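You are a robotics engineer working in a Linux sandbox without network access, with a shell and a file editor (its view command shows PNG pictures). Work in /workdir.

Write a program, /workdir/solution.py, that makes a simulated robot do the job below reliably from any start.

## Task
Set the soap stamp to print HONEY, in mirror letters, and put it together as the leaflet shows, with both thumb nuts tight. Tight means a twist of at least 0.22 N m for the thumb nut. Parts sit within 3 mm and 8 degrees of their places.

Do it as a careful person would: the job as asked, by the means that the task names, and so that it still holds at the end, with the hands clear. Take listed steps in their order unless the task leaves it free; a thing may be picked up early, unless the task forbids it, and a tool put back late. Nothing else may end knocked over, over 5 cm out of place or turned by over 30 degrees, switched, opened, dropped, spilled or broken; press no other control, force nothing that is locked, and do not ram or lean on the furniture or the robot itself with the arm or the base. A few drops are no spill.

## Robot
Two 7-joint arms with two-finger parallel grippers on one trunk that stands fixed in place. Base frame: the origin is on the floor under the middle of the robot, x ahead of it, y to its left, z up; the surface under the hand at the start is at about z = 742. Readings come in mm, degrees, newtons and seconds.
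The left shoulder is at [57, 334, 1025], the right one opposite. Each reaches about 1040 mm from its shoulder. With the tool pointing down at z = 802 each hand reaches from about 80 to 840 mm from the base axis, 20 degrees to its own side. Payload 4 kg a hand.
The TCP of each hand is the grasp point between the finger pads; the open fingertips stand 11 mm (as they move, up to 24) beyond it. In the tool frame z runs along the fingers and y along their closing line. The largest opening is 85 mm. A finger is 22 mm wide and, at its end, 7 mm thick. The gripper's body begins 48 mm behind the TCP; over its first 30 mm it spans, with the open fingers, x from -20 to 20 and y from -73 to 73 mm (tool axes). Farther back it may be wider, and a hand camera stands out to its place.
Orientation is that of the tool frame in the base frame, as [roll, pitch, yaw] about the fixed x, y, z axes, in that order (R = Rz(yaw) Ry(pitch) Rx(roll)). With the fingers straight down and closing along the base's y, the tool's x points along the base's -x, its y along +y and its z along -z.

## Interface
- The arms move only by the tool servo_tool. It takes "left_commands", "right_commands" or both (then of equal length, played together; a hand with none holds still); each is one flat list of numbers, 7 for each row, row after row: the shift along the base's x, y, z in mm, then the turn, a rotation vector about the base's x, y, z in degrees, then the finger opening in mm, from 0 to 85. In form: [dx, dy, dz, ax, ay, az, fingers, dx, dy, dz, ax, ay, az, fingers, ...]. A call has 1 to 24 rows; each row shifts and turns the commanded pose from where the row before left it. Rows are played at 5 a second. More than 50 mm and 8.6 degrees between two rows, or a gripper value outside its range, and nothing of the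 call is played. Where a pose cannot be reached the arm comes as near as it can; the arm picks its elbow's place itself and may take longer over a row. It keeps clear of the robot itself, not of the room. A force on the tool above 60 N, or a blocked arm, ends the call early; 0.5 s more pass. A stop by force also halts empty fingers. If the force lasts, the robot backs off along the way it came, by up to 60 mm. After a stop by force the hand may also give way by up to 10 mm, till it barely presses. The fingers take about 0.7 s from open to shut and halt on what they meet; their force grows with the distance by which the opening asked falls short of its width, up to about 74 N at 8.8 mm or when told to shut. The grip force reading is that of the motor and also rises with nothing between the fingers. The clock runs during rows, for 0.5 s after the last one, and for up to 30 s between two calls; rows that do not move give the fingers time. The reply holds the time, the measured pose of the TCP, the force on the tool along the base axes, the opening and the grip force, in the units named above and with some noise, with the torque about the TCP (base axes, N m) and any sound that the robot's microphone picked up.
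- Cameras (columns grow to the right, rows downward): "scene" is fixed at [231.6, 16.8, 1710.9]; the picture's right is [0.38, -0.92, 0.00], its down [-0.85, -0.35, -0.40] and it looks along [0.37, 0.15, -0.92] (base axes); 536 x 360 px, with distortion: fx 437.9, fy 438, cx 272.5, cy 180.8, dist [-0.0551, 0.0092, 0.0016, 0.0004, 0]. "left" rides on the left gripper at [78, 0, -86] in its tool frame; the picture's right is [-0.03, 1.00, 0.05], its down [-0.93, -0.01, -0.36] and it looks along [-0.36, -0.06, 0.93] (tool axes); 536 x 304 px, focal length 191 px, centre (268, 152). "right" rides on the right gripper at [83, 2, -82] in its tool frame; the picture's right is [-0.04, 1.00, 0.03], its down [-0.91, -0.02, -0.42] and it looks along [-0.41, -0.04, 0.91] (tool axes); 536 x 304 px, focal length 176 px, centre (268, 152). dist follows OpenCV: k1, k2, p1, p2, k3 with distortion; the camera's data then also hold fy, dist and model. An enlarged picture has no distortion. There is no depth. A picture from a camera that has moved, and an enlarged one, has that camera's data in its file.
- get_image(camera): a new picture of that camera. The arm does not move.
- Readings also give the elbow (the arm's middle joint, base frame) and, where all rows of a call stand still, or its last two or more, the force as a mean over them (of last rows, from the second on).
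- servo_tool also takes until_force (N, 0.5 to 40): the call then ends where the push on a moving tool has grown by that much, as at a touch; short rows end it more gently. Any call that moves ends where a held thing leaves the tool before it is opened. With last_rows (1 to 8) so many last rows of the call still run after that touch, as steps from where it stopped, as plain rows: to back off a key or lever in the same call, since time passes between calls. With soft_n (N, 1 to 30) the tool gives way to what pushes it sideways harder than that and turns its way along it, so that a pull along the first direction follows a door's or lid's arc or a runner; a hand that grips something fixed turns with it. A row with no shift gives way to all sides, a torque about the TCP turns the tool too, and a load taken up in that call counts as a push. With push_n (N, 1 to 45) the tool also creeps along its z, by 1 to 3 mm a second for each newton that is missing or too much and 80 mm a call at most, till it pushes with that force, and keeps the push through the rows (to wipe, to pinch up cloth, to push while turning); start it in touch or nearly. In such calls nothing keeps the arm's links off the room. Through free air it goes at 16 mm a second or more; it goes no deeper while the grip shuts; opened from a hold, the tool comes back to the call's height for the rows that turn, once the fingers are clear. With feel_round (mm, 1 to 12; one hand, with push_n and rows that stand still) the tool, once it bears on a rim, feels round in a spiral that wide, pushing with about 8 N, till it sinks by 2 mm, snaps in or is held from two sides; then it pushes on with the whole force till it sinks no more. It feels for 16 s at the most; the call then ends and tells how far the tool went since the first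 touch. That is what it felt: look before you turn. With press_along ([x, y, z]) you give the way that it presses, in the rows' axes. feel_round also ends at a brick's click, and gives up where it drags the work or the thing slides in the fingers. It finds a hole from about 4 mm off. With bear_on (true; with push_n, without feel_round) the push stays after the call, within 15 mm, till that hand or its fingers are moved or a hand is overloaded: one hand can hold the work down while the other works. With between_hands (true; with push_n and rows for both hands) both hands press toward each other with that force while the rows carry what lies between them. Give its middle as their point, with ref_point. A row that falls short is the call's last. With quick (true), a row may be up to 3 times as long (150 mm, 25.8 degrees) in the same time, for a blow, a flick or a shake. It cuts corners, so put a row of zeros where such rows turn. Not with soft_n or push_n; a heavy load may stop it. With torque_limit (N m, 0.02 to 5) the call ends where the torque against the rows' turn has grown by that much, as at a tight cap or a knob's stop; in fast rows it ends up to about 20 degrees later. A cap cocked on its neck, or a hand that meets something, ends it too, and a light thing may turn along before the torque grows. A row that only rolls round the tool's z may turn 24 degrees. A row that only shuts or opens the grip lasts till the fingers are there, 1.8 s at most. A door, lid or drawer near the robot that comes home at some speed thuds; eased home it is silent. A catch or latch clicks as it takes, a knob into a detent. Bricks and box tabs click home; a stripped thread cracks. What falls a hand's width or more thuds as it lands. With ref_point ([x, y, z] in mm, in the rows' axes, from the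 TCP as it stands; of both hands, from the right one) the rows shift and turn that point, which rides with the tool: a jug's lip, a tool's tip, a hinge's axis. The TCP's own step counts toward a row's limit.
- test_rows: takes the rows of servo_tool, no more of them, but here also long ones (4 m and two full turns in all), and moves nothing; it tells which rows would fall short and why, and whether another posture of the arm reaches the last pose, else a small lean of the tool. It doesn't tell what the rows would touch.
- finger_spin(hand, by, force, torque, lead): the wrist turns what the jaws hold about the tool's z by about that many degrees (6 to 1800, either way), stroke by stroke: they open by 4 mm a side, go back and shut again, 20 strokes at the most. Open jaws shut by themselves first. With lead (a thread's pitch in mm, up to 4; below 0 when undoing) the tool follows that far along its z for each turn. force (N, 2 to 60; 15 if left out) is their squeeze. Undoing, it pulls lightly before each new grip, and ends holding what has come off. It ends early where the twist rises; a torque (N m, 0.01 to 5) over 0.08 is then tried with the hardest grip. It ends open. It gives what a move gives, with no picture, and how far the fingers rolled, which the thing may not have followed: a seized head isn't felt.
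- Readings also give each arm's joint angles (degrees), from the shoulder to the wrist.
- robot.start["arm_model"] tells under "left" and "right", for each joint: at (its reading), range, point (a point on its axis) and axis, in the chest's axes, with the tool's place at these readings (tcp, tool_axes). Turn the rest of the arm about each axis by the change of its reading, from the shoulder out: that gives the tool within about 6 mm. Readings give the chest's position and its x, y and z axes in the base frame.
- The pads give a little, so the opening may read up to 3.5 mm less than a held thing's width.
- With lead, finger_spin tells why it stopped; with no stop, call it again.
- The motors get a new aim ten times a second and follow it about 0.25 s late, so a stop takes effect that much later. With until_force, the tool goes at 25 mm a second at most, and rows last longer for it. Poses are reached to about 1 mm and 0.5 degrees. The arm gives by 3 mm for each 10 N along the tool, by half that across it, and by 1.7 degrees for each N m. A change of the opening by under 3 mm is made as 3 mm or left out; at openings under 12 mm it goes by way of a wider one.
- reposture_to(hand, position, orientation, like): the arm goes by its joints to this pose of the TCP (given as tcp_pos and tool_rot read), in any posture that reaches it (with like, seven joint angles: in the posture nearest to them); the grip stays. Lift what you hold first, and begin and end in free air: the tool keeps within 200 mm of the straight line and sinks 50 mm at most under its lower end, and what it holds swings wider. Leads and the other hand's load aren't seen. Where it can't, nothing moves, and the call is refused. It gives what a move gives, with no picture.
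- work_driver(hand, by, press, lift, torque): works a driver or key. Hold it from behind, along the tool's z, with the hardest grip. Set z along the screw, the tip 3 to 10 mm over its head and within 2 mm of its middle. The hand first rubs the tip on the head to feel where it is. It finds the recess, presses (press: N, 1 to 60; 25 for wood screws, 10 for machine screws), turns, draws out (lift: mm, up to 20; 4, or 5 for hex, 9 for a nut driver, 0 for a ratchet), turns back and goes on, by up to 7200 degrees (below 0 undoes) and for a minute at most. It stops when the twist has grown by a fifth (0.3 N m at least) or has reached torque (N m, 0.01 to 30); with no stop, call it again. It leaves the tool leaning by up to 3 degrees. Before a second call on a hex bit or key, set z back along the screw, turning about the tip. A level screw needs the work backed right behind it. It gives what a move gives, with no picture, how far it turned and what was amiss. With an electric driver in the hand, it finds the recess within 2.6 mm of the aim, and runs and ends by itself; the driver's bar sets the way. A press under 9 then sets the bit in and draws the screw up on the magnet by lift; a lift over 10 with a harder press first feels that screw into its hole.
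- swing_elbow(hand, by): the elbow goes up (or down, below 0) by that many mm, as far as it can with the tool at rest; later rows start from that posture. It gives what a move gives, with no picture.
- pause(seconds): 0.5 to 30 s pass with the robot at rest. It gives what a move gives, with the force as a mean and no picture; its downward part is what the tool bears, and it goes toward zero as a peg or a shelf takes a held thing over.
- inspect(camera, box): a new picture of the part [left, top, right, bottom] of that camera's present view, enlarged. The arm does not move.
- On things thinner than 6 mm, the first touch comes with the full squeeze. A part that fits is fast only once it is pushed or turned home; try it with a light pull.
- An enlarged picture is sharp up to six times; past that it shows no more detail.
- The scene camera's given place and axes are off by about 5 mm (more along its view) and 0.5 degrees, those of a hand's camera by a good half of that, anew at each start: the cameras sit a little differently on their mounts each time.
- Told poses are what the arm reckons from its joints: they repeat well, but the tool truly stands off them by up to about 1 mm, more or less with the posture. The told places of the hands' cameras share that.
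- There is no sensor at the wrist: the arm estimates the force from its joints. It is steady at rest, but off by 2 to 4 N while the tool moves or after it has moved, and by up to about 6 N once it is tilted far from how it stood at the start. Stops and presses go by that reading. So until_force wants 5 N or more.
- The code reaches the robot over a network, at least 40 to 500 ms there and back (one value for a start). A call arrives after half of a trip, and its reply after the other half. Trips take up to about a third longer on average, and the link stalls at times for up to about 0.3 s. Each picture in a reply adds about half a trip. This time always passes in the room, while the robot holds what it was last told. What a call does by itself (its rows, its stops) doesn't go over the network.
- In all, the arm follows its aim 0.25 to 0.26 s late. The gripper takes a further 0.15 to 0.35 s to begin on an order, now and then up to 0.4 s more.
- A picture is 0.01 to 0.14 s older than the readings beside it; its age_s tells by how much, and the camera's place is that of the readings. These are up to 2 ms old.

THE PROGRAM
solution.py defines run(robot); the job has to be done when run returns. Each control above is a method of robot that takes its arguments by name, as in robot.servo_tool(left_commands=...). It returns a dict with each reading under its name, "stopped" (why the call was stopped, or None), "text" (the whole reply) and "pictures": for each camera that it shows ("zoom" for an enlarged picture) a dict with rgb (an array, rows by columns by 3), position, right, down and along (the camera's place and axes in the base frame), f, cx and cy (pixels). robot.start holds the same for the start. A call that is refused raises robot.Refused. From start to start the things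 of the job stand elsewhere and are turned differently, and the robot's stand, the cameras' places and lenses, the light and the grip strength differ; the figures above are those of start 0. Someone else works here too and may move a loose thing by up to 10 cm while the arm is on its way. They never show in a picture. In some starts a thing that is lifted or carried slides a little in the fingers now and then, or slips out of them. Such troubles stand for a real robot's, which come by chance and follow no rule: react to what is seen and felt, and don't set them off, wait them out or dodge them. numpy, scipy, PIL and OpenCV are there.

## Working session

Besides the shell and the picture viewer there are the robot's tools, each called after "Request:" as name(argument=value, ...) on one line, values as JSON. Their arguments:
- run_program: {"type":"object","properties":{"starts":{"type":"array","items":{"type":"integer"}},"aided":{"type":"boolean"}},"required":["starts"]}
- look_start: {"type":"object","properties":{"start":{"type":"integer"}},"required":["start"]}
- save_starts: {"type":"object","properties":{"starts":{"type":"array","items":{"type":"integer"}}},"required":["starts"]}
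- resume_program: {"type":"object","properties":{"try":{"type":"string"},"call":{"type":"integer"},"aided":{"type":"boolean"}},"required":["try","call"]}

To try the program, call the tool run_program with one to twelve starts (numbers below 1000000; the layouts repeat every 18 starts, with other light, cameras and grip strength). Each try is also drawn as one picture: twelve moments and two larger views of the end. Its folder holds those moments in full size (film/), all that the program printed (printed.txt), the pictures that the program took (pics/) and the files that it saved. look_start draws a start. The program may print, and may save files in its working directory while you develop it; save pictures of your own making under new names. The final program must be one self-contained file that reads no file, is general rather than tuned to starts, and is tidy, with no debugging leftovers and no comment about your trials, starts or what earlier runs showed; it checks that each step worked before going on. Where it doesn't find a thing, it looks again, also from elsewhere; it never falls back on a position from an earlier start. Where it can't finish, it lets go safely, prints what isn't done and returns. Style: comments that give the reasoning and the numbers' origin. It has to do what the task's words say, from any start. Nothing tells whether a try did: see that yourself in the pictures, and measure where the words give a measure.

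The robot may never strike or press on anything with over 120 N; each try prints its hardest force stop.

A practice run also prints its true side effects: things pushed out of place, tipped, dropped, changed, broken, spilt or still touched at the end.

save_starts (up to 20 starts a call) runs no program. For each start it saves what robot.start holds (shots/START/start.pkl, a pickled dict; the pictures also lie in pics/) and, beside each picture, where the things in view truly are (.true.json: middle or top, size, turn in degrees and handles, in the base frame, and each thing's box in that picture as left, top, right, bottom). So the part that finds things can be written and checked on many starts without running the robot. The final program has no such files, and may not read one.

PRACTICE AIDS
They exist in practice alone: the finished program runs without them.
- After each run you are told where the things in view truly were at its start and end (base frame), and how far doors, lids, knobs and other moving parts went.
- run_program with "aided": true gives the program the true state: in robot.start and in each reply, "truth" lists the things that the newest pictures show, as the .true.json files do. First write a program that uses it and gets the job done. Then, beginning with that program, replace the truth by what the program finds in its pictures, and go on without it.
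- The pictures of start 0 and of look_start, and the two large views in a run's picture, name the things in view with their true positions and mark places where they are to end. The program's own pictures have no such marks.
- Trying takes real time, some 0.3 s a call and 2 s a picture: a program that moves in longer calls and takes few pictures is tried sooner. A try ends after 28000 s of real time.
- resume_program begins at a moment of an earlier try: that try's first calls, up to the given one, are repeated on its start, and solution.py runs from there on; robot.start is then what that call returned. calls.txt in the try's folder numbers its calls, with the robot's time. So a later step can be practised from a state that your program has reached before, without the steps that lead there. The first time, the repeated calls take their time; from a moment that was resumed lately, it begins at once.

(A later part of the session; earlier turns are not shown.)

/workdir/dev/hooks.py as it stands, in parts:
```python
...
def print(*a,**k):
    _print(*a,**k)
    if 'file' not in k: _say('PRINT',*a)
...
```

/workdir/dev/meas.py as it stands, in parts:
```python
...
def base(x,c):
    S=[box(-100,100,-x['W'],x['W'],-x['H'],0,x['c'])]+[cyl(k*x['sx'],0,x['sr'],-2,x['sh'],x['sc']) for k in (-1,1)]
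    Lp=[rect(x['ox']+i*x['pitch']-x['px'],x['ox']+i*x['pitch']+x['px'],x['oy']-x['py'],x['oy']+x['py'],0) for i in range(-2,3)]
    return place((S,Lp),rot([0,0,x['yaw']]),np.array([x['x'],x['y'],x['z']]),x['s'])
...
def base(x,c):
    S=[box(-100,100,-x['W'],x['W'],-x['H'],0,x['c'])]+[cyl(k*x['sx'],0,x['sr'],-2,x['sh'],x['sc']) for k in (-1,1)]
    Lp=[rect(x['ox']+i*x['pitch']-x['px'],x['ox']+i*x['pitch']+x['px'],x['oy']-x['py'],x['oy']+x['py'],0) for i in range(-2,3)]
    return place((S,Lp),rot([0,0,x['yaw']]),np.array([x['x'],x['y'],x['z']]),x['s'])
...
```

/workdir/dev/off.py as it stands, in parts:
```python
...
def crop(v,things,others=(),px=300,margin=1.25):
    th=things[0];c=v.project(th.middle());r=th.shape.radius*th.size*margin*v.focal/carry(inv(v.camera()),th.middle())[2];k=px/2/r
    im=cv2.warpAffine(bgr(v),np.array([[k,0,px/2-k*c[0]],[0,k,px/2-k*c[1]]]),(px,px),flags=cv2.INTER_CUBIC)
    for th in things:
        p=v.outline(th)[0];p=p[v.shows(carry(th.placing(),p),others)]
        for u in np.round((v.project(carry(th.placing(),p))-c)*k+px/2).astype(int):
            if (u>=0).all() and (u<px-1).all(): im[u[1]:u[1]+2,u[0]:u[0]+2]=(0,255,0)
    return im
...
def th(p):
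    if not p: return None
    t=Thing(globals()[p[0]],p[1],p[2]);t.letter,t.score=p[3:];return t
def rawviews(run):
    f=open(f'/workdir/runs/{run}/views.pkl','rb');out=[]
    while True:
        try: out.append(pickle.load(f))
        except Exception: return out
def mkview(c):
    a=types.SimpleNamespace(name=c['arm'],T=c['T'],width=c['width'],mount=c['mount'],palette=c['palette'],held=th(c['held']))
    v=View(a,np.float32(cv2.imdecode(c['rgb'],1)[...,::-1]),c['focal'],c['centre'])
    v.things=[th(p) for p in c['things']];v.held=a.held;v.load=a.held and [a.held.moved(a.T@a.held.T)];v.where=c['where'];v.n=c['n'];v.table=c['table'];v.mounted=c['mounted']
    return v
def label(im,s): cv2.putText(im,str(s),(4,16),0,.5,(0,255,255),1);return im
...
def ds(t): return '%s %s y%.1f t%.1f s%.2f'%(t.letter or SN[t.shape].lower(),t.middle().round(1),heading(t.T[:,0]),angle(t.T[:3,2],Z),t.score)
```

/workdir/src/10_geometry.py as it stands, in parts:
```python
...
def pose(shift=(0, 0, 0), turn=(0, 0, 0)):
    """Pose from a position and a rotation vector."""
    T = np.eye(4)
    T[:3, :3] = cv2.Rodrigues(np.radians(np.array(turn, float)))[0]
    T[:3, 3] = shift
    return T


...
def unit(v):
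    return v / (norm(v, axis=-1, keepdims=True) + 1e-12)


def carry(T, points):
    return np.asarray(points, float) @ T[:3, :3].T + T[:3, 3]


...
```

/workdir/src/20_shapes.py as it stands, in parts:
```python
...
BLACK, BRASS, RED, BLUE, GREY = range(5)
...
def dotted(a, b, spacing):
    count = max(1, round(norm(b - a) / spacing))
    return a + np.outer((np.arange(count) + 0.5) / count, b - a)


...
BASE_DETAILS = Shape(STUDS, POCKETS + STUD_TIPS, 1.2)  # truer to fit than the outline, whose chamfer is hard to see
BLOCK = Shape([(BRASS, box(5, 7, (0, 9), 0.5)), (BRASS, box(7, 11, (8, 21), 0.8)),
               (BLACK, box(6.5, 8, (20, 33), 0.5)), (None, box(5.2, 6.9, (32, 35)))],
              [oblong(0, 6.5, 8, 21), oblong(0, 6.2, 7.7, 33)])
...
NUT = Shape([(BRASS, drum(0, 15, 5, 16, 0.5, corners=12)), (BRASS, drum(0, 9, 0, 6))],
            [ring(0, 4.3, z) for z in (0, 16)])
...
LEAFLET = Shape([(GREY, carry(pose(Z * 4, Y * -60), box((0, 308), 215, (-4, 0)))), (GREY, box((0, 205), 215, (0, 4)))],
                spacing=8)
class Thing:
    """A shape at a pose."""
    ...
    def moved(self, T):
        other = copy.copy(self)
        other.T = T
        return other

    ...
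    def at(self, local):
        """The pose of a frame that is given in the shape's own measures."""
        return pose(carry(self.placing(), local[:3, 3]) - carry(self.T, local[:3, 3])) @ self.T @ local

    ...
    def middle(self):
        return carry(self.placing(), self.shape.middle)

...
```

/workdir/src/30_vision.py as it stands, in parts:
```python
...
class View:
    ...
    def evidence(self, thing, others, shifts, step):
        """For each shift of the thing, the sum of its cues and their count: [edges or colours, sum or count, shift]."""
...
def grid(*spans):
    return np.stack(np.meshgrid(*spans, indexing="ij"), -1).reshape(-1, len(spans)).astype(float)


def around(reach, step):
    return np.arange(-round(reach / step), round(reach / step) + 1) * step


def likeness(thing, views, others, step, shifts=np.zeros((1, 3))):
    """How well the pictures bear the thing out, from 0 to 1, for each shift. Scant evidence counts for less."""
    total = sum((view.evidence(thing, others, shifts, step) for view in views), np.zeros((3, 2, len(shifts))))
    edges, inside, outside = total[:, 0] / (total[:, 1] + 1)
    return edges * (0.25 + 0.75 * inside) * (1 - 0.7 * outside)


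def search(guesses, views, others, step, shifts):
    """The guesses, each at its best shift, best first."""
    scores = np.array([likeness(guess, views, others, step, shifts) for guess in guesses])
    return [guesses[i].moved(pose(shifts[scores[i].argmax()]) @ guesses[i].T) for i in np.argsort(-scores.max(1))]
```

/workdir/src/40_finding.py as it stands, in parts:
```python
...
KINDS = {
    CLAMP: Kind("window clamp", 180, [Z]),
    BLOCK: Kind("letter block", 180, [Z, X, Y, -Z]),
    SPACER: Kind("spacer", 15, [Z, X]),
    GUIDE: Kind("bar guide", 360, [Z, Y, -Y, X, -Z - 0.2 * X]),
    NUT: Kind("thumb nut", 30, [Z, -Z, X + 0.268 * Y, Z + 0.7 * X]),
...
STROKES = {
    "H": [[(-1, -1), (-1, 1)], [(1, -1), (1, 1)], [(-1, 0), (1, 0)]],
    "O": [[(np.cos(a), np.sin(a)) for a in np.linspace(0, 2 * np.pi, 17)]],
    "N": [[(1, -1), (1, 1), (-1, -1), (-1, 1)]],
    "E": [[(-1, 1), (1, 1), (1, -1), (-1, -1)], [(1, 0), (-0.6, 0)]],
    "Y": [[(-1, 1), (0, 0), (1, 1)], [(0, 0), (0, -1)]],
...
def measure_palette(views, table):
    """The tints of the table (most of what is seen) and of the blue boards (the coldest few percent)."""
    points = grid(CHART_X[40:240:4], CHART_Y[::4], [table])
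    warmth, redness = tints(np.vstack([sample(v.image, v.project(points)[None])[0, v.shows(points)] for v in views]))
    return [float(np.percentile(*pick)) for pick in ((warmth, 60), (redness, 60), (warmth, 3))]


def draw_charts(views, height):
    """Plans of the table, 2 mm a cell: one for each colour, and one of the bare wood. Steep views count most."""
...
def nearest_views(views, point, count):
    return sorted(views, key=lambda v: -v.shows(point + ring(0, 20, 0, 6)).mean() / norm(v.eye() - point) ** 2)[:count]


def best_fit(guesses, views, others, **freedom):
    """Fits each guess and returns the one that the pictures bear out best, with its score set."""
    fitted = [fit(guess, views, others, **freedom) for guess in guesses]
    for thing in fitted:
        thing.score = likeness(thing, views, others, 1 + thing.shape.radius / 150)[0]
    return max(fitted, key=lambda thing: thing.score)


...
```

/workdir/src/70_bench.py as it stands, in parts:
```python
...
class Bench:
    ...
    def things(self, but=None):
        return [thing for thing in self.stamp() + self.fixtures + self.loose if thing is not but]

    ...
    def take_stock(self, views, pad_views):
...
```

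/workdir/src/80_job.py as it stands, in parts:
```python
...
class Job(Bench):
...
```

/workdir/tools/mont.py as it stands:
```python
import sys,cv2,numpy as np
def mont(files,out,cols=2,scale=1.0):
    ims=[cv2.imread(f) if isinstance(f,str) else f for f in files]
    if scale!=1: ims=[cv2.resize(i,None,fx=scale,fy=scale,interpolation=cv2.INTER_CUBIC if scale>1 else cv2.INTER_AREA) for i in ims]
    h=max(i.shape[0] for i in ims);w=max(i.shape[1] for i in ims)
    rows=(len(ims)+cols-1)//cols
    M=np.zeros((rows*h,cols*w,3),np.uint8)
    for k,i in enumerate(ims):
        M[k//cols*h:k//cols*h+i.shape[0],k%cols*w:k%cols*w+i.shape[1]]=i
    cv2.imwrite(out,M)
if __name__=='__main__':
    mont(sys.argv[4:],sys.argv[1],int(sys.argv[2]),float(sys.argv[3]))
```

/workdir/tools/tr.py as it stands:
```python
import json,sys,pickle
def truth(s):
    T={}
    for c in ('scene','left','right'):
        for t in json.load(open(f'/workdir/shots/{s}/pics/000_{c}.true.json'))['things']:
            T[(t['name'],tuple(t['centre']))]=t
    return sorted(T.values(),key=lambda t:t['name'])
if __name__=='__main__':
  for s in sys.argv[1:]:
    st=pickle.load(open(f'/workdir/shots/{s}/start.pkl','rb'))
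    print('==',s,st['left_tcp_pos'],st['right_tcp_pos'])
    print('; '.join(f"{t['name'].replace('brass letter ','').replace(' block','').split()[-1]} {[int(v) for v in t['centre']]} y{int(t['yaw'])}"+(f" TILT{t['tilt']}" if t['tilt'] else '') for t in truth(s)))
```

```bash
cd /workdir && cat > dev/w1.py <<'E'
exec(open('/workdir/dev/off.py').read())
R=rawviews('014_start13');ims=[]
for i in (43,44,45,46,148):
    v=mkview(R[i]);t=v.things[-1];print(i,v.where,ds(t))
    ims.append(label(crop(v,[t],v.things[:-1],400,1.6 if i<100 else .9),i))
    e=v.evidence(t,v.things[:-1],np.zeros((1,3)),1.2);print((e[:,0]/(e[:,1]+1)).ravel())
R=rawviews('014_start0')
c=[i for i in range(127,139)];V=[mkview(R[i]) for i in c];T=mkview(R[140]).things
nut=[t for t in T if t.shape is NUT][-1];print(ds(nut))
for v in nearest_views(V,nut.middle(),3): ims.append(crop(v,[nut]+[t for t in T if t.shape is LEAFLET],[],400,4))
cv2.imwrite('/workdir/pics/w1.png',np.vstack([np.hstack(ims[:4]),np.hstack(ims[4:8])]))
lf=[t for t in T if t.shape is LEAFLET][0];print(carry(inv(lf.T),nut.middle()),lf.size,lf.T[:3,3])
E
python dev/w1.py
```

```text
43 ['insert', 'let_go', 'examine'] N [ 633.3 -137.9  771.9] y-176.6 t0.0 s0.45
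[0.55 0.73 0.  ]
44 ['insert', 'let_go', 'examine'] N [ 633.3 -137.9  771.9] y-176.6 t0.0 s0.45
[0.38 0.81 0.  ]
45 ['advance', 'pick', 'examine'] N [ 635.9 -138.2  771.9] y-176.2 t0.0 s0.46
[0.62 0.84 0.07]
46 ['advance', 'pick', 'examine'] N [ 635.9 -138.2  771.9] y-176.2 t0.0 s0.46
[0.68 0.73 0.09]
148 ['insert', 'let_go', 'examine'] clamp [ 633.6 -138.5  780.8] y3.4 t0.0 s0.65
[0.52 0.78 0.68]
nut [706.4  49.5 750. ] y16.6 t180.0 s0.55
[ -15.33 -149.92    3.67] 0.9208528062489386 [751.02 193.4  746.32]
```

View /workdir/pics/w1.png

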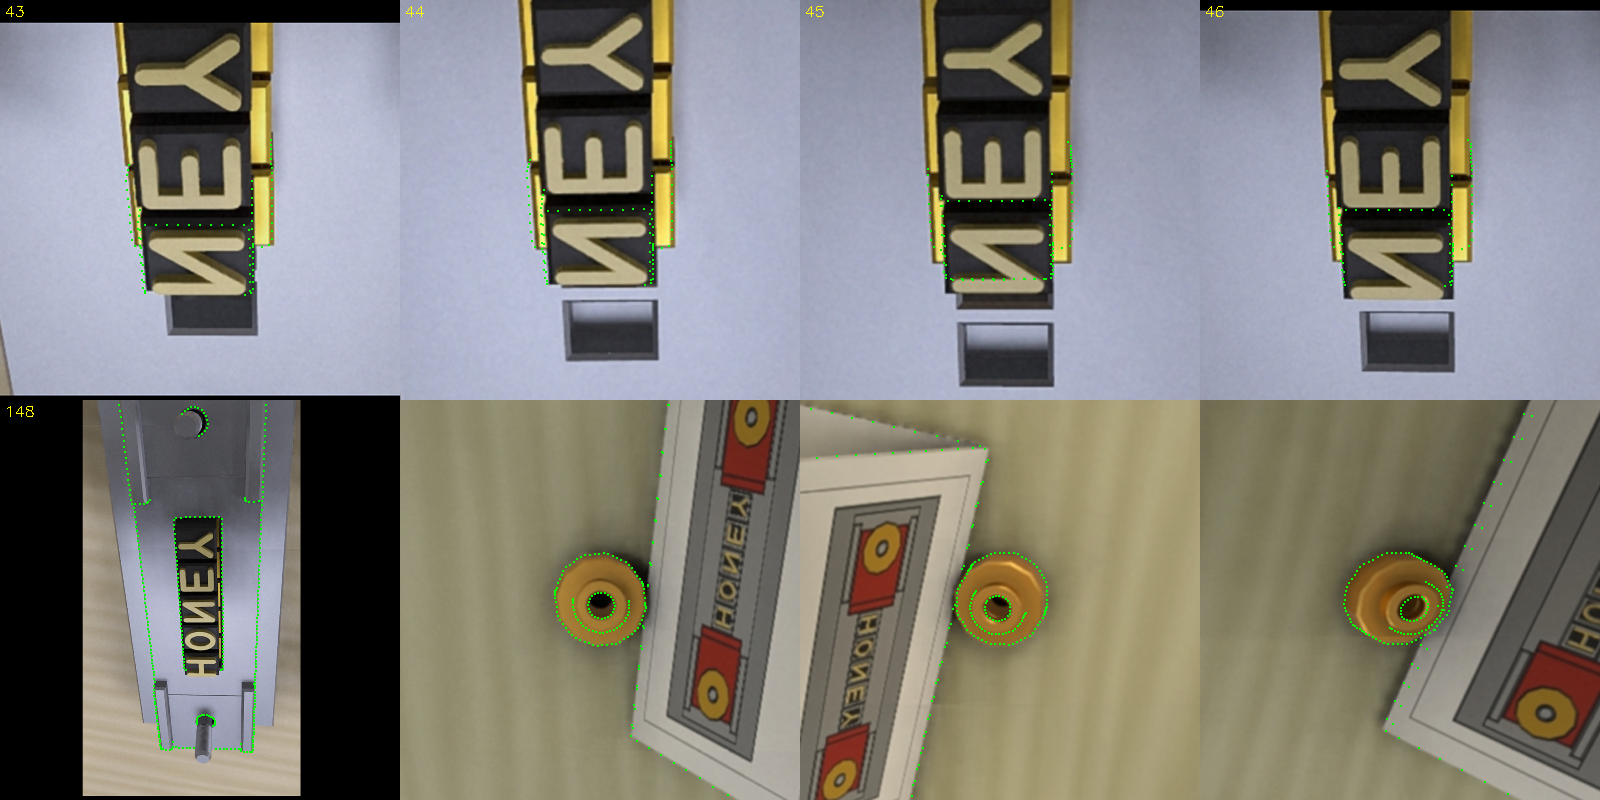

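```bash
cd /workdir && for d in runs/008_* runs/013_*; do f=$(ls $d/*.pkl | head -1); echo $d $(stat -c '%w' $d | cut -c12-19) $(stat -c '%w' $f | cut -c12-19) $(stat -c '%y' $d/printed.txt | cut -c12-19); done; free -m; cat > dev/sv.py <<'E'
exec(open('/workdir/dev/off.py').read())
def surveys(run):
    """(index of first view, raw views, raw view after) of each survey"""
    R=rawviews(run);out=[];i=0
    while i<len(R):
        if R[i]['where'][-1]=='photograph':
            out.append((i,R[i:i+12],R[i+12] if i+12<len(R) else None));i+=12
        else: i+=1
    return [o for o in out if len(o[1])==12],R
def bench_for(run,k,S=None):
    S,R=S or surveys(run);i,raw,after=S[k]
    V=[mkview(c) for c in raw];A={}
    for v in V:
        a=A.setdefault(v.arm.name,v.arm);v.arm=a
        a.mount=([c['mount'] for c in R if c['arm']==a.name])[-1]
    b=Job.__new__(Job);b.arms=[A['left'],A['right']];c=raw[0] if raw[0]['things'] else after
    T=[th(p) for p in c['things']];b.table=c['table'];b.base=T[0];b.origin=b.base.T[:3,3];m=c['mounted']
    b.mounted=[t.moved(inv(b.base.T)@t.T) for t in T[1:1+m]];b.fixtures=[t for t in T[1+m:] if t.shape not in KINDS and k];b.loose=[t for t in T[1+m:] if t.shape in KINDS and k]
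    b.walls=[]
    for a in b.arms: a.palette=measure_palette([v for v in V if v.arm is a],b.table)
    return b,V
E
cat > dev/w2.py <<'E'
exec(open('/workdir/dev/sv.py').read())
import resource,cProfile,pstats
b,V=bench_for('014_start1',1)
pr=cProfile.Profile();pr.enable();b.take_stock(V,[]);pr.disable()
print(resource.getrusage(0).ru_maxrss/1024,[list(v.layers) for v in V])
pstats.Stats(pr).sort_stats('tottime').print_stats(9)
ch,wood=draw_charts(V,b.table+16)
cv2.imwrite('/workdir/pics/w2.png',cv2.resize(np.vstack([np.dstack([ch[BLUE],ch[GREY],ch[RED]+ch[BRASS]]),np.dstack([wood*.5+ch[BLACK]]*3)])*255,None,fx=1.5,fy=1.5))
E
python dev/w2.py | cut -c1-150 | grep -v '^$'
```

```text
runs/008_start10 23:53:48 23:55:08 23:53:48
runs/008_start11 23:53:07 23:54:44 23:53:07
runs/008_start18 23:53:26 23:55:12 23:53:26
runs/008_start19 23:53:48 23:55:48 23:53:48
runs/008_start2 23:53:05 23:54:39 23:53:05
runs/008_start3 23:53:26 23:55:06 23:53:27
runs/008_start4 23:53:05 23:54:42 23:53:05
runs/008_start5 23:53:25 23:54:52 23:53:25
runs/008_start6 23:53:51 23:55:25 23:53:51
runs/008_start7 23:53:28 23:54:57 23:53:28
runs/008_start8 23:53:06 23:54:24 23:53:06
runs/008_start9 23:53:49 23:55:09 23:53:49
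runs/013_start15 01:13:44 01:14:23 01:13:44
runs/013_start16 01:13:44 01:14:24 01:13:44
runs/013_start2 01:13:22 01:14:02 01:13:22
runs/013_start20 01:13:22 01:14:02 01:13:22
runs/013_start33 01:13:28 01:14:17 01:13:28
runs/013_start34 01:13:26 01:14:06 01:13:27
               total        used        free      shared  buff/cache   available
Mem:            3983         358        3376          13         482        3624
Swap:              0           0           0
776.16796875 [[2, 8, 4, 1], [2, 8, 4, 1], [2, 4, 8, 16, 1], [2, 4, 8, 16], [2, 4, 8, 16, 1], [2, 4, 8, 1], [2, 4, 8, 1], [2, 8, 4, 1], [2, 8, 4, 16], 
         16510724 function calls in 77.214 seconds
   Ordered by: internal time
   List reduced from 337 to 9 due to restriction <9>
   ncalls  tottime  percall  cumtime  percall filename:lineno(function)
    14167   44.917    0.003   61.976    0.004 /workdir/src/30_vision.py:123(evidence)
   900432    5.714    0.000    5.714    0.000 {method 'reduce' of 'numpy.ufunc' objects}
    80436    5.344    0.000    8.008    0.000 /workdir/src/20_shapes.py:123(struck)
   652788    2.136    0.000    2.249    0.000 /workdir/src/10_geometry.py:44(carry)
      240    1.786    0.007    1.786    0.007 {filter2D}
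    42501    1.596    0.000    1.596    0.000 {method 'take' of 'numpy.ndarray' objects}
    50915    1.089    0.000    5.869    0.000 /workdir/src/30_vision.py:78(unhidden)
     6562    0.989    0.000    2.934    0.000 /workdir/src/30_vision.py:162(match)
```

```bash
cd /workdir && cat > dev/w3.py <<'E'
exec(open('/workdir/dev/off.py').read())
sh=grid(around(10,1),around(10,1),[0]);far=norm(sh,axis=1)>5
for run in sys.argv[1:]:
  R=rawviews(run)
  for i,c in enumerate(R):
    if c['where'][-1]=='look_past_load' and c['where'][-2] in('sight_base',):
        v=mkview(c);v.hand+=v.load;st=v.things[:1+v.mounted]
        S=np.array([likeness(p,[v],[o for o in st if o is not p],1.5,sh) for p in st]+[likeness(Thing(BASE_DETAILS,st[0].T,st[0].size),[v],st[1:],1.5,sh)])
        s=S.sum(0);z=len(sh)//2
        print(run[-7:],i,v.mounted,'arg',sh[s.argmax()][:2],'max %.2f at0 %.2f far %.2f med %.2f'%(s.max(),s[z],s[far].max(),np.median(s)),S[:,s.argmax()])
E
python dev/w3.py 014_start0 014_start13 014_start2 | cut -c1-170
```

```text
_start0 21 0 arg [0. 0.] max 0.84 at0 0.84 far 0.48 med 0.10 [0.59 0.25]
_start0 28 1 arg [0. 1.] max 1.26 at0 1.16 far 0.66 med 0.09 [0.6  0.54 0.12]
_start0 35 2 arg [0. 0.] max 1.65 at0 1.65 far 0.82 med 0.12 [0.64 0.27 0.6  0.15]
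_start0 42 3 arg [0. 0.] max 1.63 at0 1.63 far 0.87 med 0.12 [0.59 0.   0.31 0.53 0.2 ]
_start0 49 4 arg [0. 0.] max 1.49 at0 1.49 far 0.85 med 0.14 [0.55 0.   0.   0.23 0.51 0.2 ]
_start0 56 5 arg [0. 0.] max 3.14 at0 3.14 far 1.16 med 0.35 [0.66 0.55 0.38 0.31 0.43 0.53 0.27]
_start0 63 6 arg [-1.  0.] max 3.41 at0 3.04 far 1.01 med 0.43 [0.71 0.52 0.37 0.31 0.22 0.39 0.7  0.21]
_start0 70 7 arg [0. 0.] max 2.54 at0 2.54 far 0.92 med 0.31 [0.39 0.44 0.3  0.21 0.23 0.2  0.65 0.   0.12]
_start0 77 8 arg [0. 0.] max 1.00 at0 1.00 far 0.51 med 0.18 [0.21 0.34 0.24 0.   0.   0.   0.   0.   0.19 0.03]
_start0 84 9 arg [1. 0.] max 0.94 at0 0.81 far 0.60 med 0.19 [0.34 0.   0.   0.   0.04 0.27 0.   0.   0.17 0.04 0.08]
_start0 91 10 arg [0. 1.] max 3.73 at0 2.98 far 1.60 med 0.49 [0.37 0.24 0.38 0.27 0.45 0.37 0.   0.   0.3  0.61 0.48 0.25]
_start0 117 11 arg [0. 0.] max 1.41 at0 1.41 far 0.83 med 0.25 [0.36 0.   0.   0.   0.12 0.04 0.   0.   0.18 0.   0.58 0.   0.14]
_start0 124 11 arg [-4.  1.] max 1.21 at0 0.61 far 0.96 med 0.24 [0.3  0.   0.   0.   0.   0.04 0.   0.   0.15 0.   0.58 0.   0.13]
start13 21 0 arg [0. 0.] max 0.66 at0 0.66 far 0.33 med 0.06 [0.47 0.19]
start13 34 1 arg [ 0. -1.] max 1.35 at0 1.23 far 0.76 med 0.09 [0.51 0.62 0.21]
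start13 41 2 arg [0. 0.] max 1.81 at0 1.81 far 0.83 med 0.13 [0.54 0.63 0.5  0.13]
start13 48 2 arg [0. 0.] max 1.68 at0 1.68 far 0.93 med 0.13 [0.49 0.59 0.48 0.12]
start13 85 3 arg [-1.  0.] max 1.65 at0 1.26 far 1.00 med 0.21 [0.4  0.44 0.2  0.44 0.16]
start13 115 4 arg [0. 0.] max 2.47 at0 2.47 far 1.43 med 0.18 [0.46 0.39 0.41 0.52 0.6  0.09]
start13 122 5 arg [0. 0.] max 1.22 at0 1.22 far 0.85 med 0.15 [0.46 0.17 0.   0.11 0.13 0.18 0.18]
start13 139 6 arg [0. 0.] max 2.37 at0 2.37 far 1.09 med 0.34 [0.52 0.33 0.22 0.32 0.33 0.41 0.   0.24]
start13 146 7 arg [0. 0.] max 2.50 at0 2.50 far 0.95 med 0.29 [0.31 0.56 0.44 0.21 0.24 0.11 0.56 0.   0.09]
_start2 21 0 arg [-1.  0.] max 0.83 at0 0.75 far 0.50 med 0.09 [0.62 0.2 ]
_start2 28 1 arg [0. 0.] max 1.37 at0 1.37 far 0.73 med 0.10 [0.56 0.65 0.16]
_start2 35 2 arg [0. 0.] max 1.97 at0 1.97 far 0.99 med 0.12 [0.62 0.61 0.6  0.14]
_start2 42 3 arg [0. 0.] max 1.92 at0 1.92 far 1.27 med 0.12 [0.58 0.41 0.31 0.52 0.1 ]
_start2 49 4 arg [0. 0.] max 2.36 at0 2.36 far 1.61 med 0.14 [0.59 0.42 0.43 0.3  0.52 0.09]
_start2 56 5 arg [1. 0.] max 1.45 at0 1.37 far 1.02 med 0.16 [0.52 0.25 0.   0.09 0.26 0.19 0.15]
_start2 63 6 arg [0. 0.] max 3.02 at0 3.02 far 1.38 med 0.36 [0.64 0.5  0.26 0.17 0.29 0.28 0.71 0.17]
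_start2 70 7 arg [0. 0.] max 3.12 at0 3.12 far 1.18 med 0.36 [0.37 0.35 0.35 0.19 0.35 0.31 0.67 0.4  0.12]
```

View /workdir/pics/w2.png

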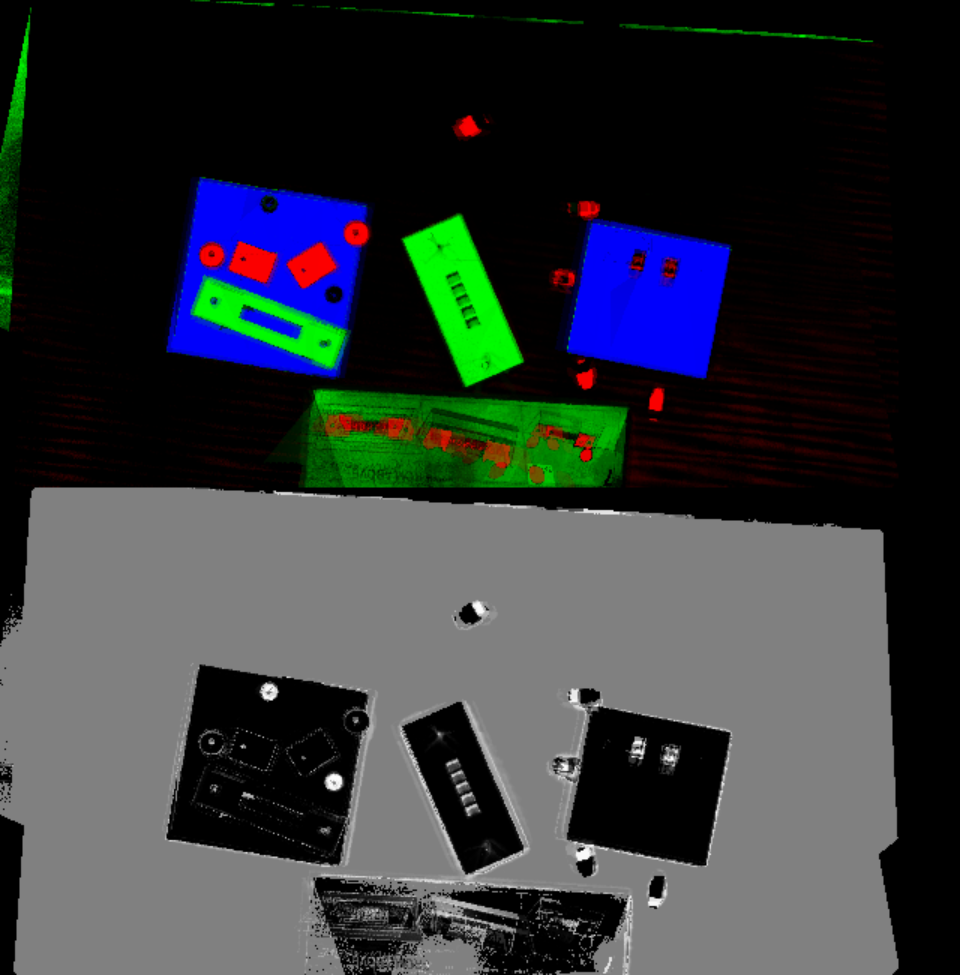

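```bash
cd /workdir && cat > dev/w4.py <<'E'
exec(open('/workdir/dev/off.py').read())
@functools.cache
def lettered(letter):
    pairs=[pair for line in STROKES[letter] for pair in itertools.pairwise(np.c_[np.multiply(line,[4,5.7]),np.full(len(line),35)])]
    ink=np.vstack([dotted(a,b,.3) for a,b in pairs])
    E=np.array([(p+s*np.cross(Z,unit(b-a)),unit(b-a),Z,-Z) for a,b in pairs for p in dotted(a,b,1.5) for s in(-1.3,1.3)])
    E=E[distance.cdist(E[:,0],ink).min(1)>1.2]
    s=copy.copy(BLOCK);s.edges=np.r_[BLOCK.edges,E];return s
ims=[];EE=[]
for run in sys.argv[1:]:
  R=rawviews(run)
  for i,c in enumerate(R):
    if c['where']==['insert','let_go','examine'] and c['things'][-1][0]=='BLOCK':
        v=mkview(c);t=v.things[-1];o=v.things[:-1];b=v.things[0];out=[]
        seat=b.at(pose([('YENOH'.index(t.letter)-2)*15,0,12.3]))
        for shp in(BLOCK,lettered(t.letter)):
            p=Thing(shp,t.T,t.size)
            s=best_fit(search([p],[v],o,1,grid(around(5,1),around(5,1),[0])),[v],o,reaches=(1,.7,.5,.4),rise=0)
            out+=[*carry(inv(seat),s.T[:3,3])[:2],s.score]
        EE.append(out);print(run[-3:],i,t.letter,np.array(out))
        if i%2==0: ims.append(crop(v,[s],o,260,1))
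print(np.sqrt((np.array(EE)**2).mean(0)))
cv2.imwrite('/workdir/pics/w4.png',np.vstack([np.hstack(ims[k:k+5]) for k in(0,5,10)]))
E
python dev/w4.py 014_start0 014_start13 014_start2 | cut -c1-170
```

```text
rt0 23 Y [-0.26  0.37  0.73 -0.27  0.37  0.7 ]
rt0 24 Y [-0.16  0.44  0.67 -0.17  0.44  0.69]
rt0 30 E [0.12 0.33 0.52 0.1  0.3  0.52]
rt0 31 E [0.23 0.41 0.5  0.21 0.4  0.54]
rt0 37 N [-0.11 -0.31  0.57 -0.08 -0.32  0.58]
rt0 38 N [-0.41 -0.02  0.61 -0.39 -0.04  0.57]
rt0 44 O [0.2  0.14 0.52 0.2  0.13 0.53]
rt0 45 O [0.27 0.26 0.59 0.28 0.24 0.62]
rt0 51 H [0.32 0.05 0.59 0.34 0.04 0.58]
rt0 52 H [0.23 0.02 0.58 0.23 0.01 0.6 ]
t13 23 Y [-0.48  0.19  0.79 -0.5   0.2   0.8 ]
t13 24 Y [-0.29  0.11  0.55 -0.31  0.11  0.58]
t13 36 E [ 0.03 -0.52  0.46 -0.77 -0.46  0.57]
t13 37 E [-0.88 -0.25  0.48 -0.83 -0.24  0.52]
t13 43 N [-2.78  0.15  0.44 -0.42  0.16  0.47]
t13 44 N [-0.81  0.35  0.51  0.07  0.35  0.51]
t13 50 N [-0.23  0.51  0.59 -0.12  0.49  0.66]
t13 51 N [-0.35  0.44  0.51 -0.24  0.42  0.57]
t13 87 O [-0.91  0.39  0.64 -0.88  0.39  0.7 ]
t13 88 O [-0.65  0.51  0.58 -0.56  0.53  0.65]
t13 117 H [-0.92  0.3   0.55 -0.13  0.27  0.54]
t13 118 H [-0.01  0.18  0.5   0.01  0.19  0.55]
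rt2 23 Y [-0.06  0.01  0.77 -0.06  0.01  0.76]
rt2 24 Y [-0.29  0.3   0.61 -0.29  0.3   0.63]
rt2 30 E [-1.26  0.1   0.52 -0.92  0.08  0.55]
rt2 31 E [-0.72  0.41  0.56 -0.65  0.4   0.56]
rt2 37 N [ 0.5  -0.11  0.53 -0.36 -0.1   0.52]
rt2 38 N [-0.69  0.2   0.54 -0.44  0.2   0.62]
rt2 44 O [-0.05  0.16  0.56 -0.33  0.14  0.57]
rt2 45 O [-0.99  0.27  0.51 -0.59  0.25  0.56]
rt2 51 H [-0.23  0.37  0.43 -0.63  0.37  0.47]
rt2 52 H [-0.7   0.3   0.5  -0.66  0.29  0.54]
[0.72 0.3  0.57 0.45 0.3  0.59]
```

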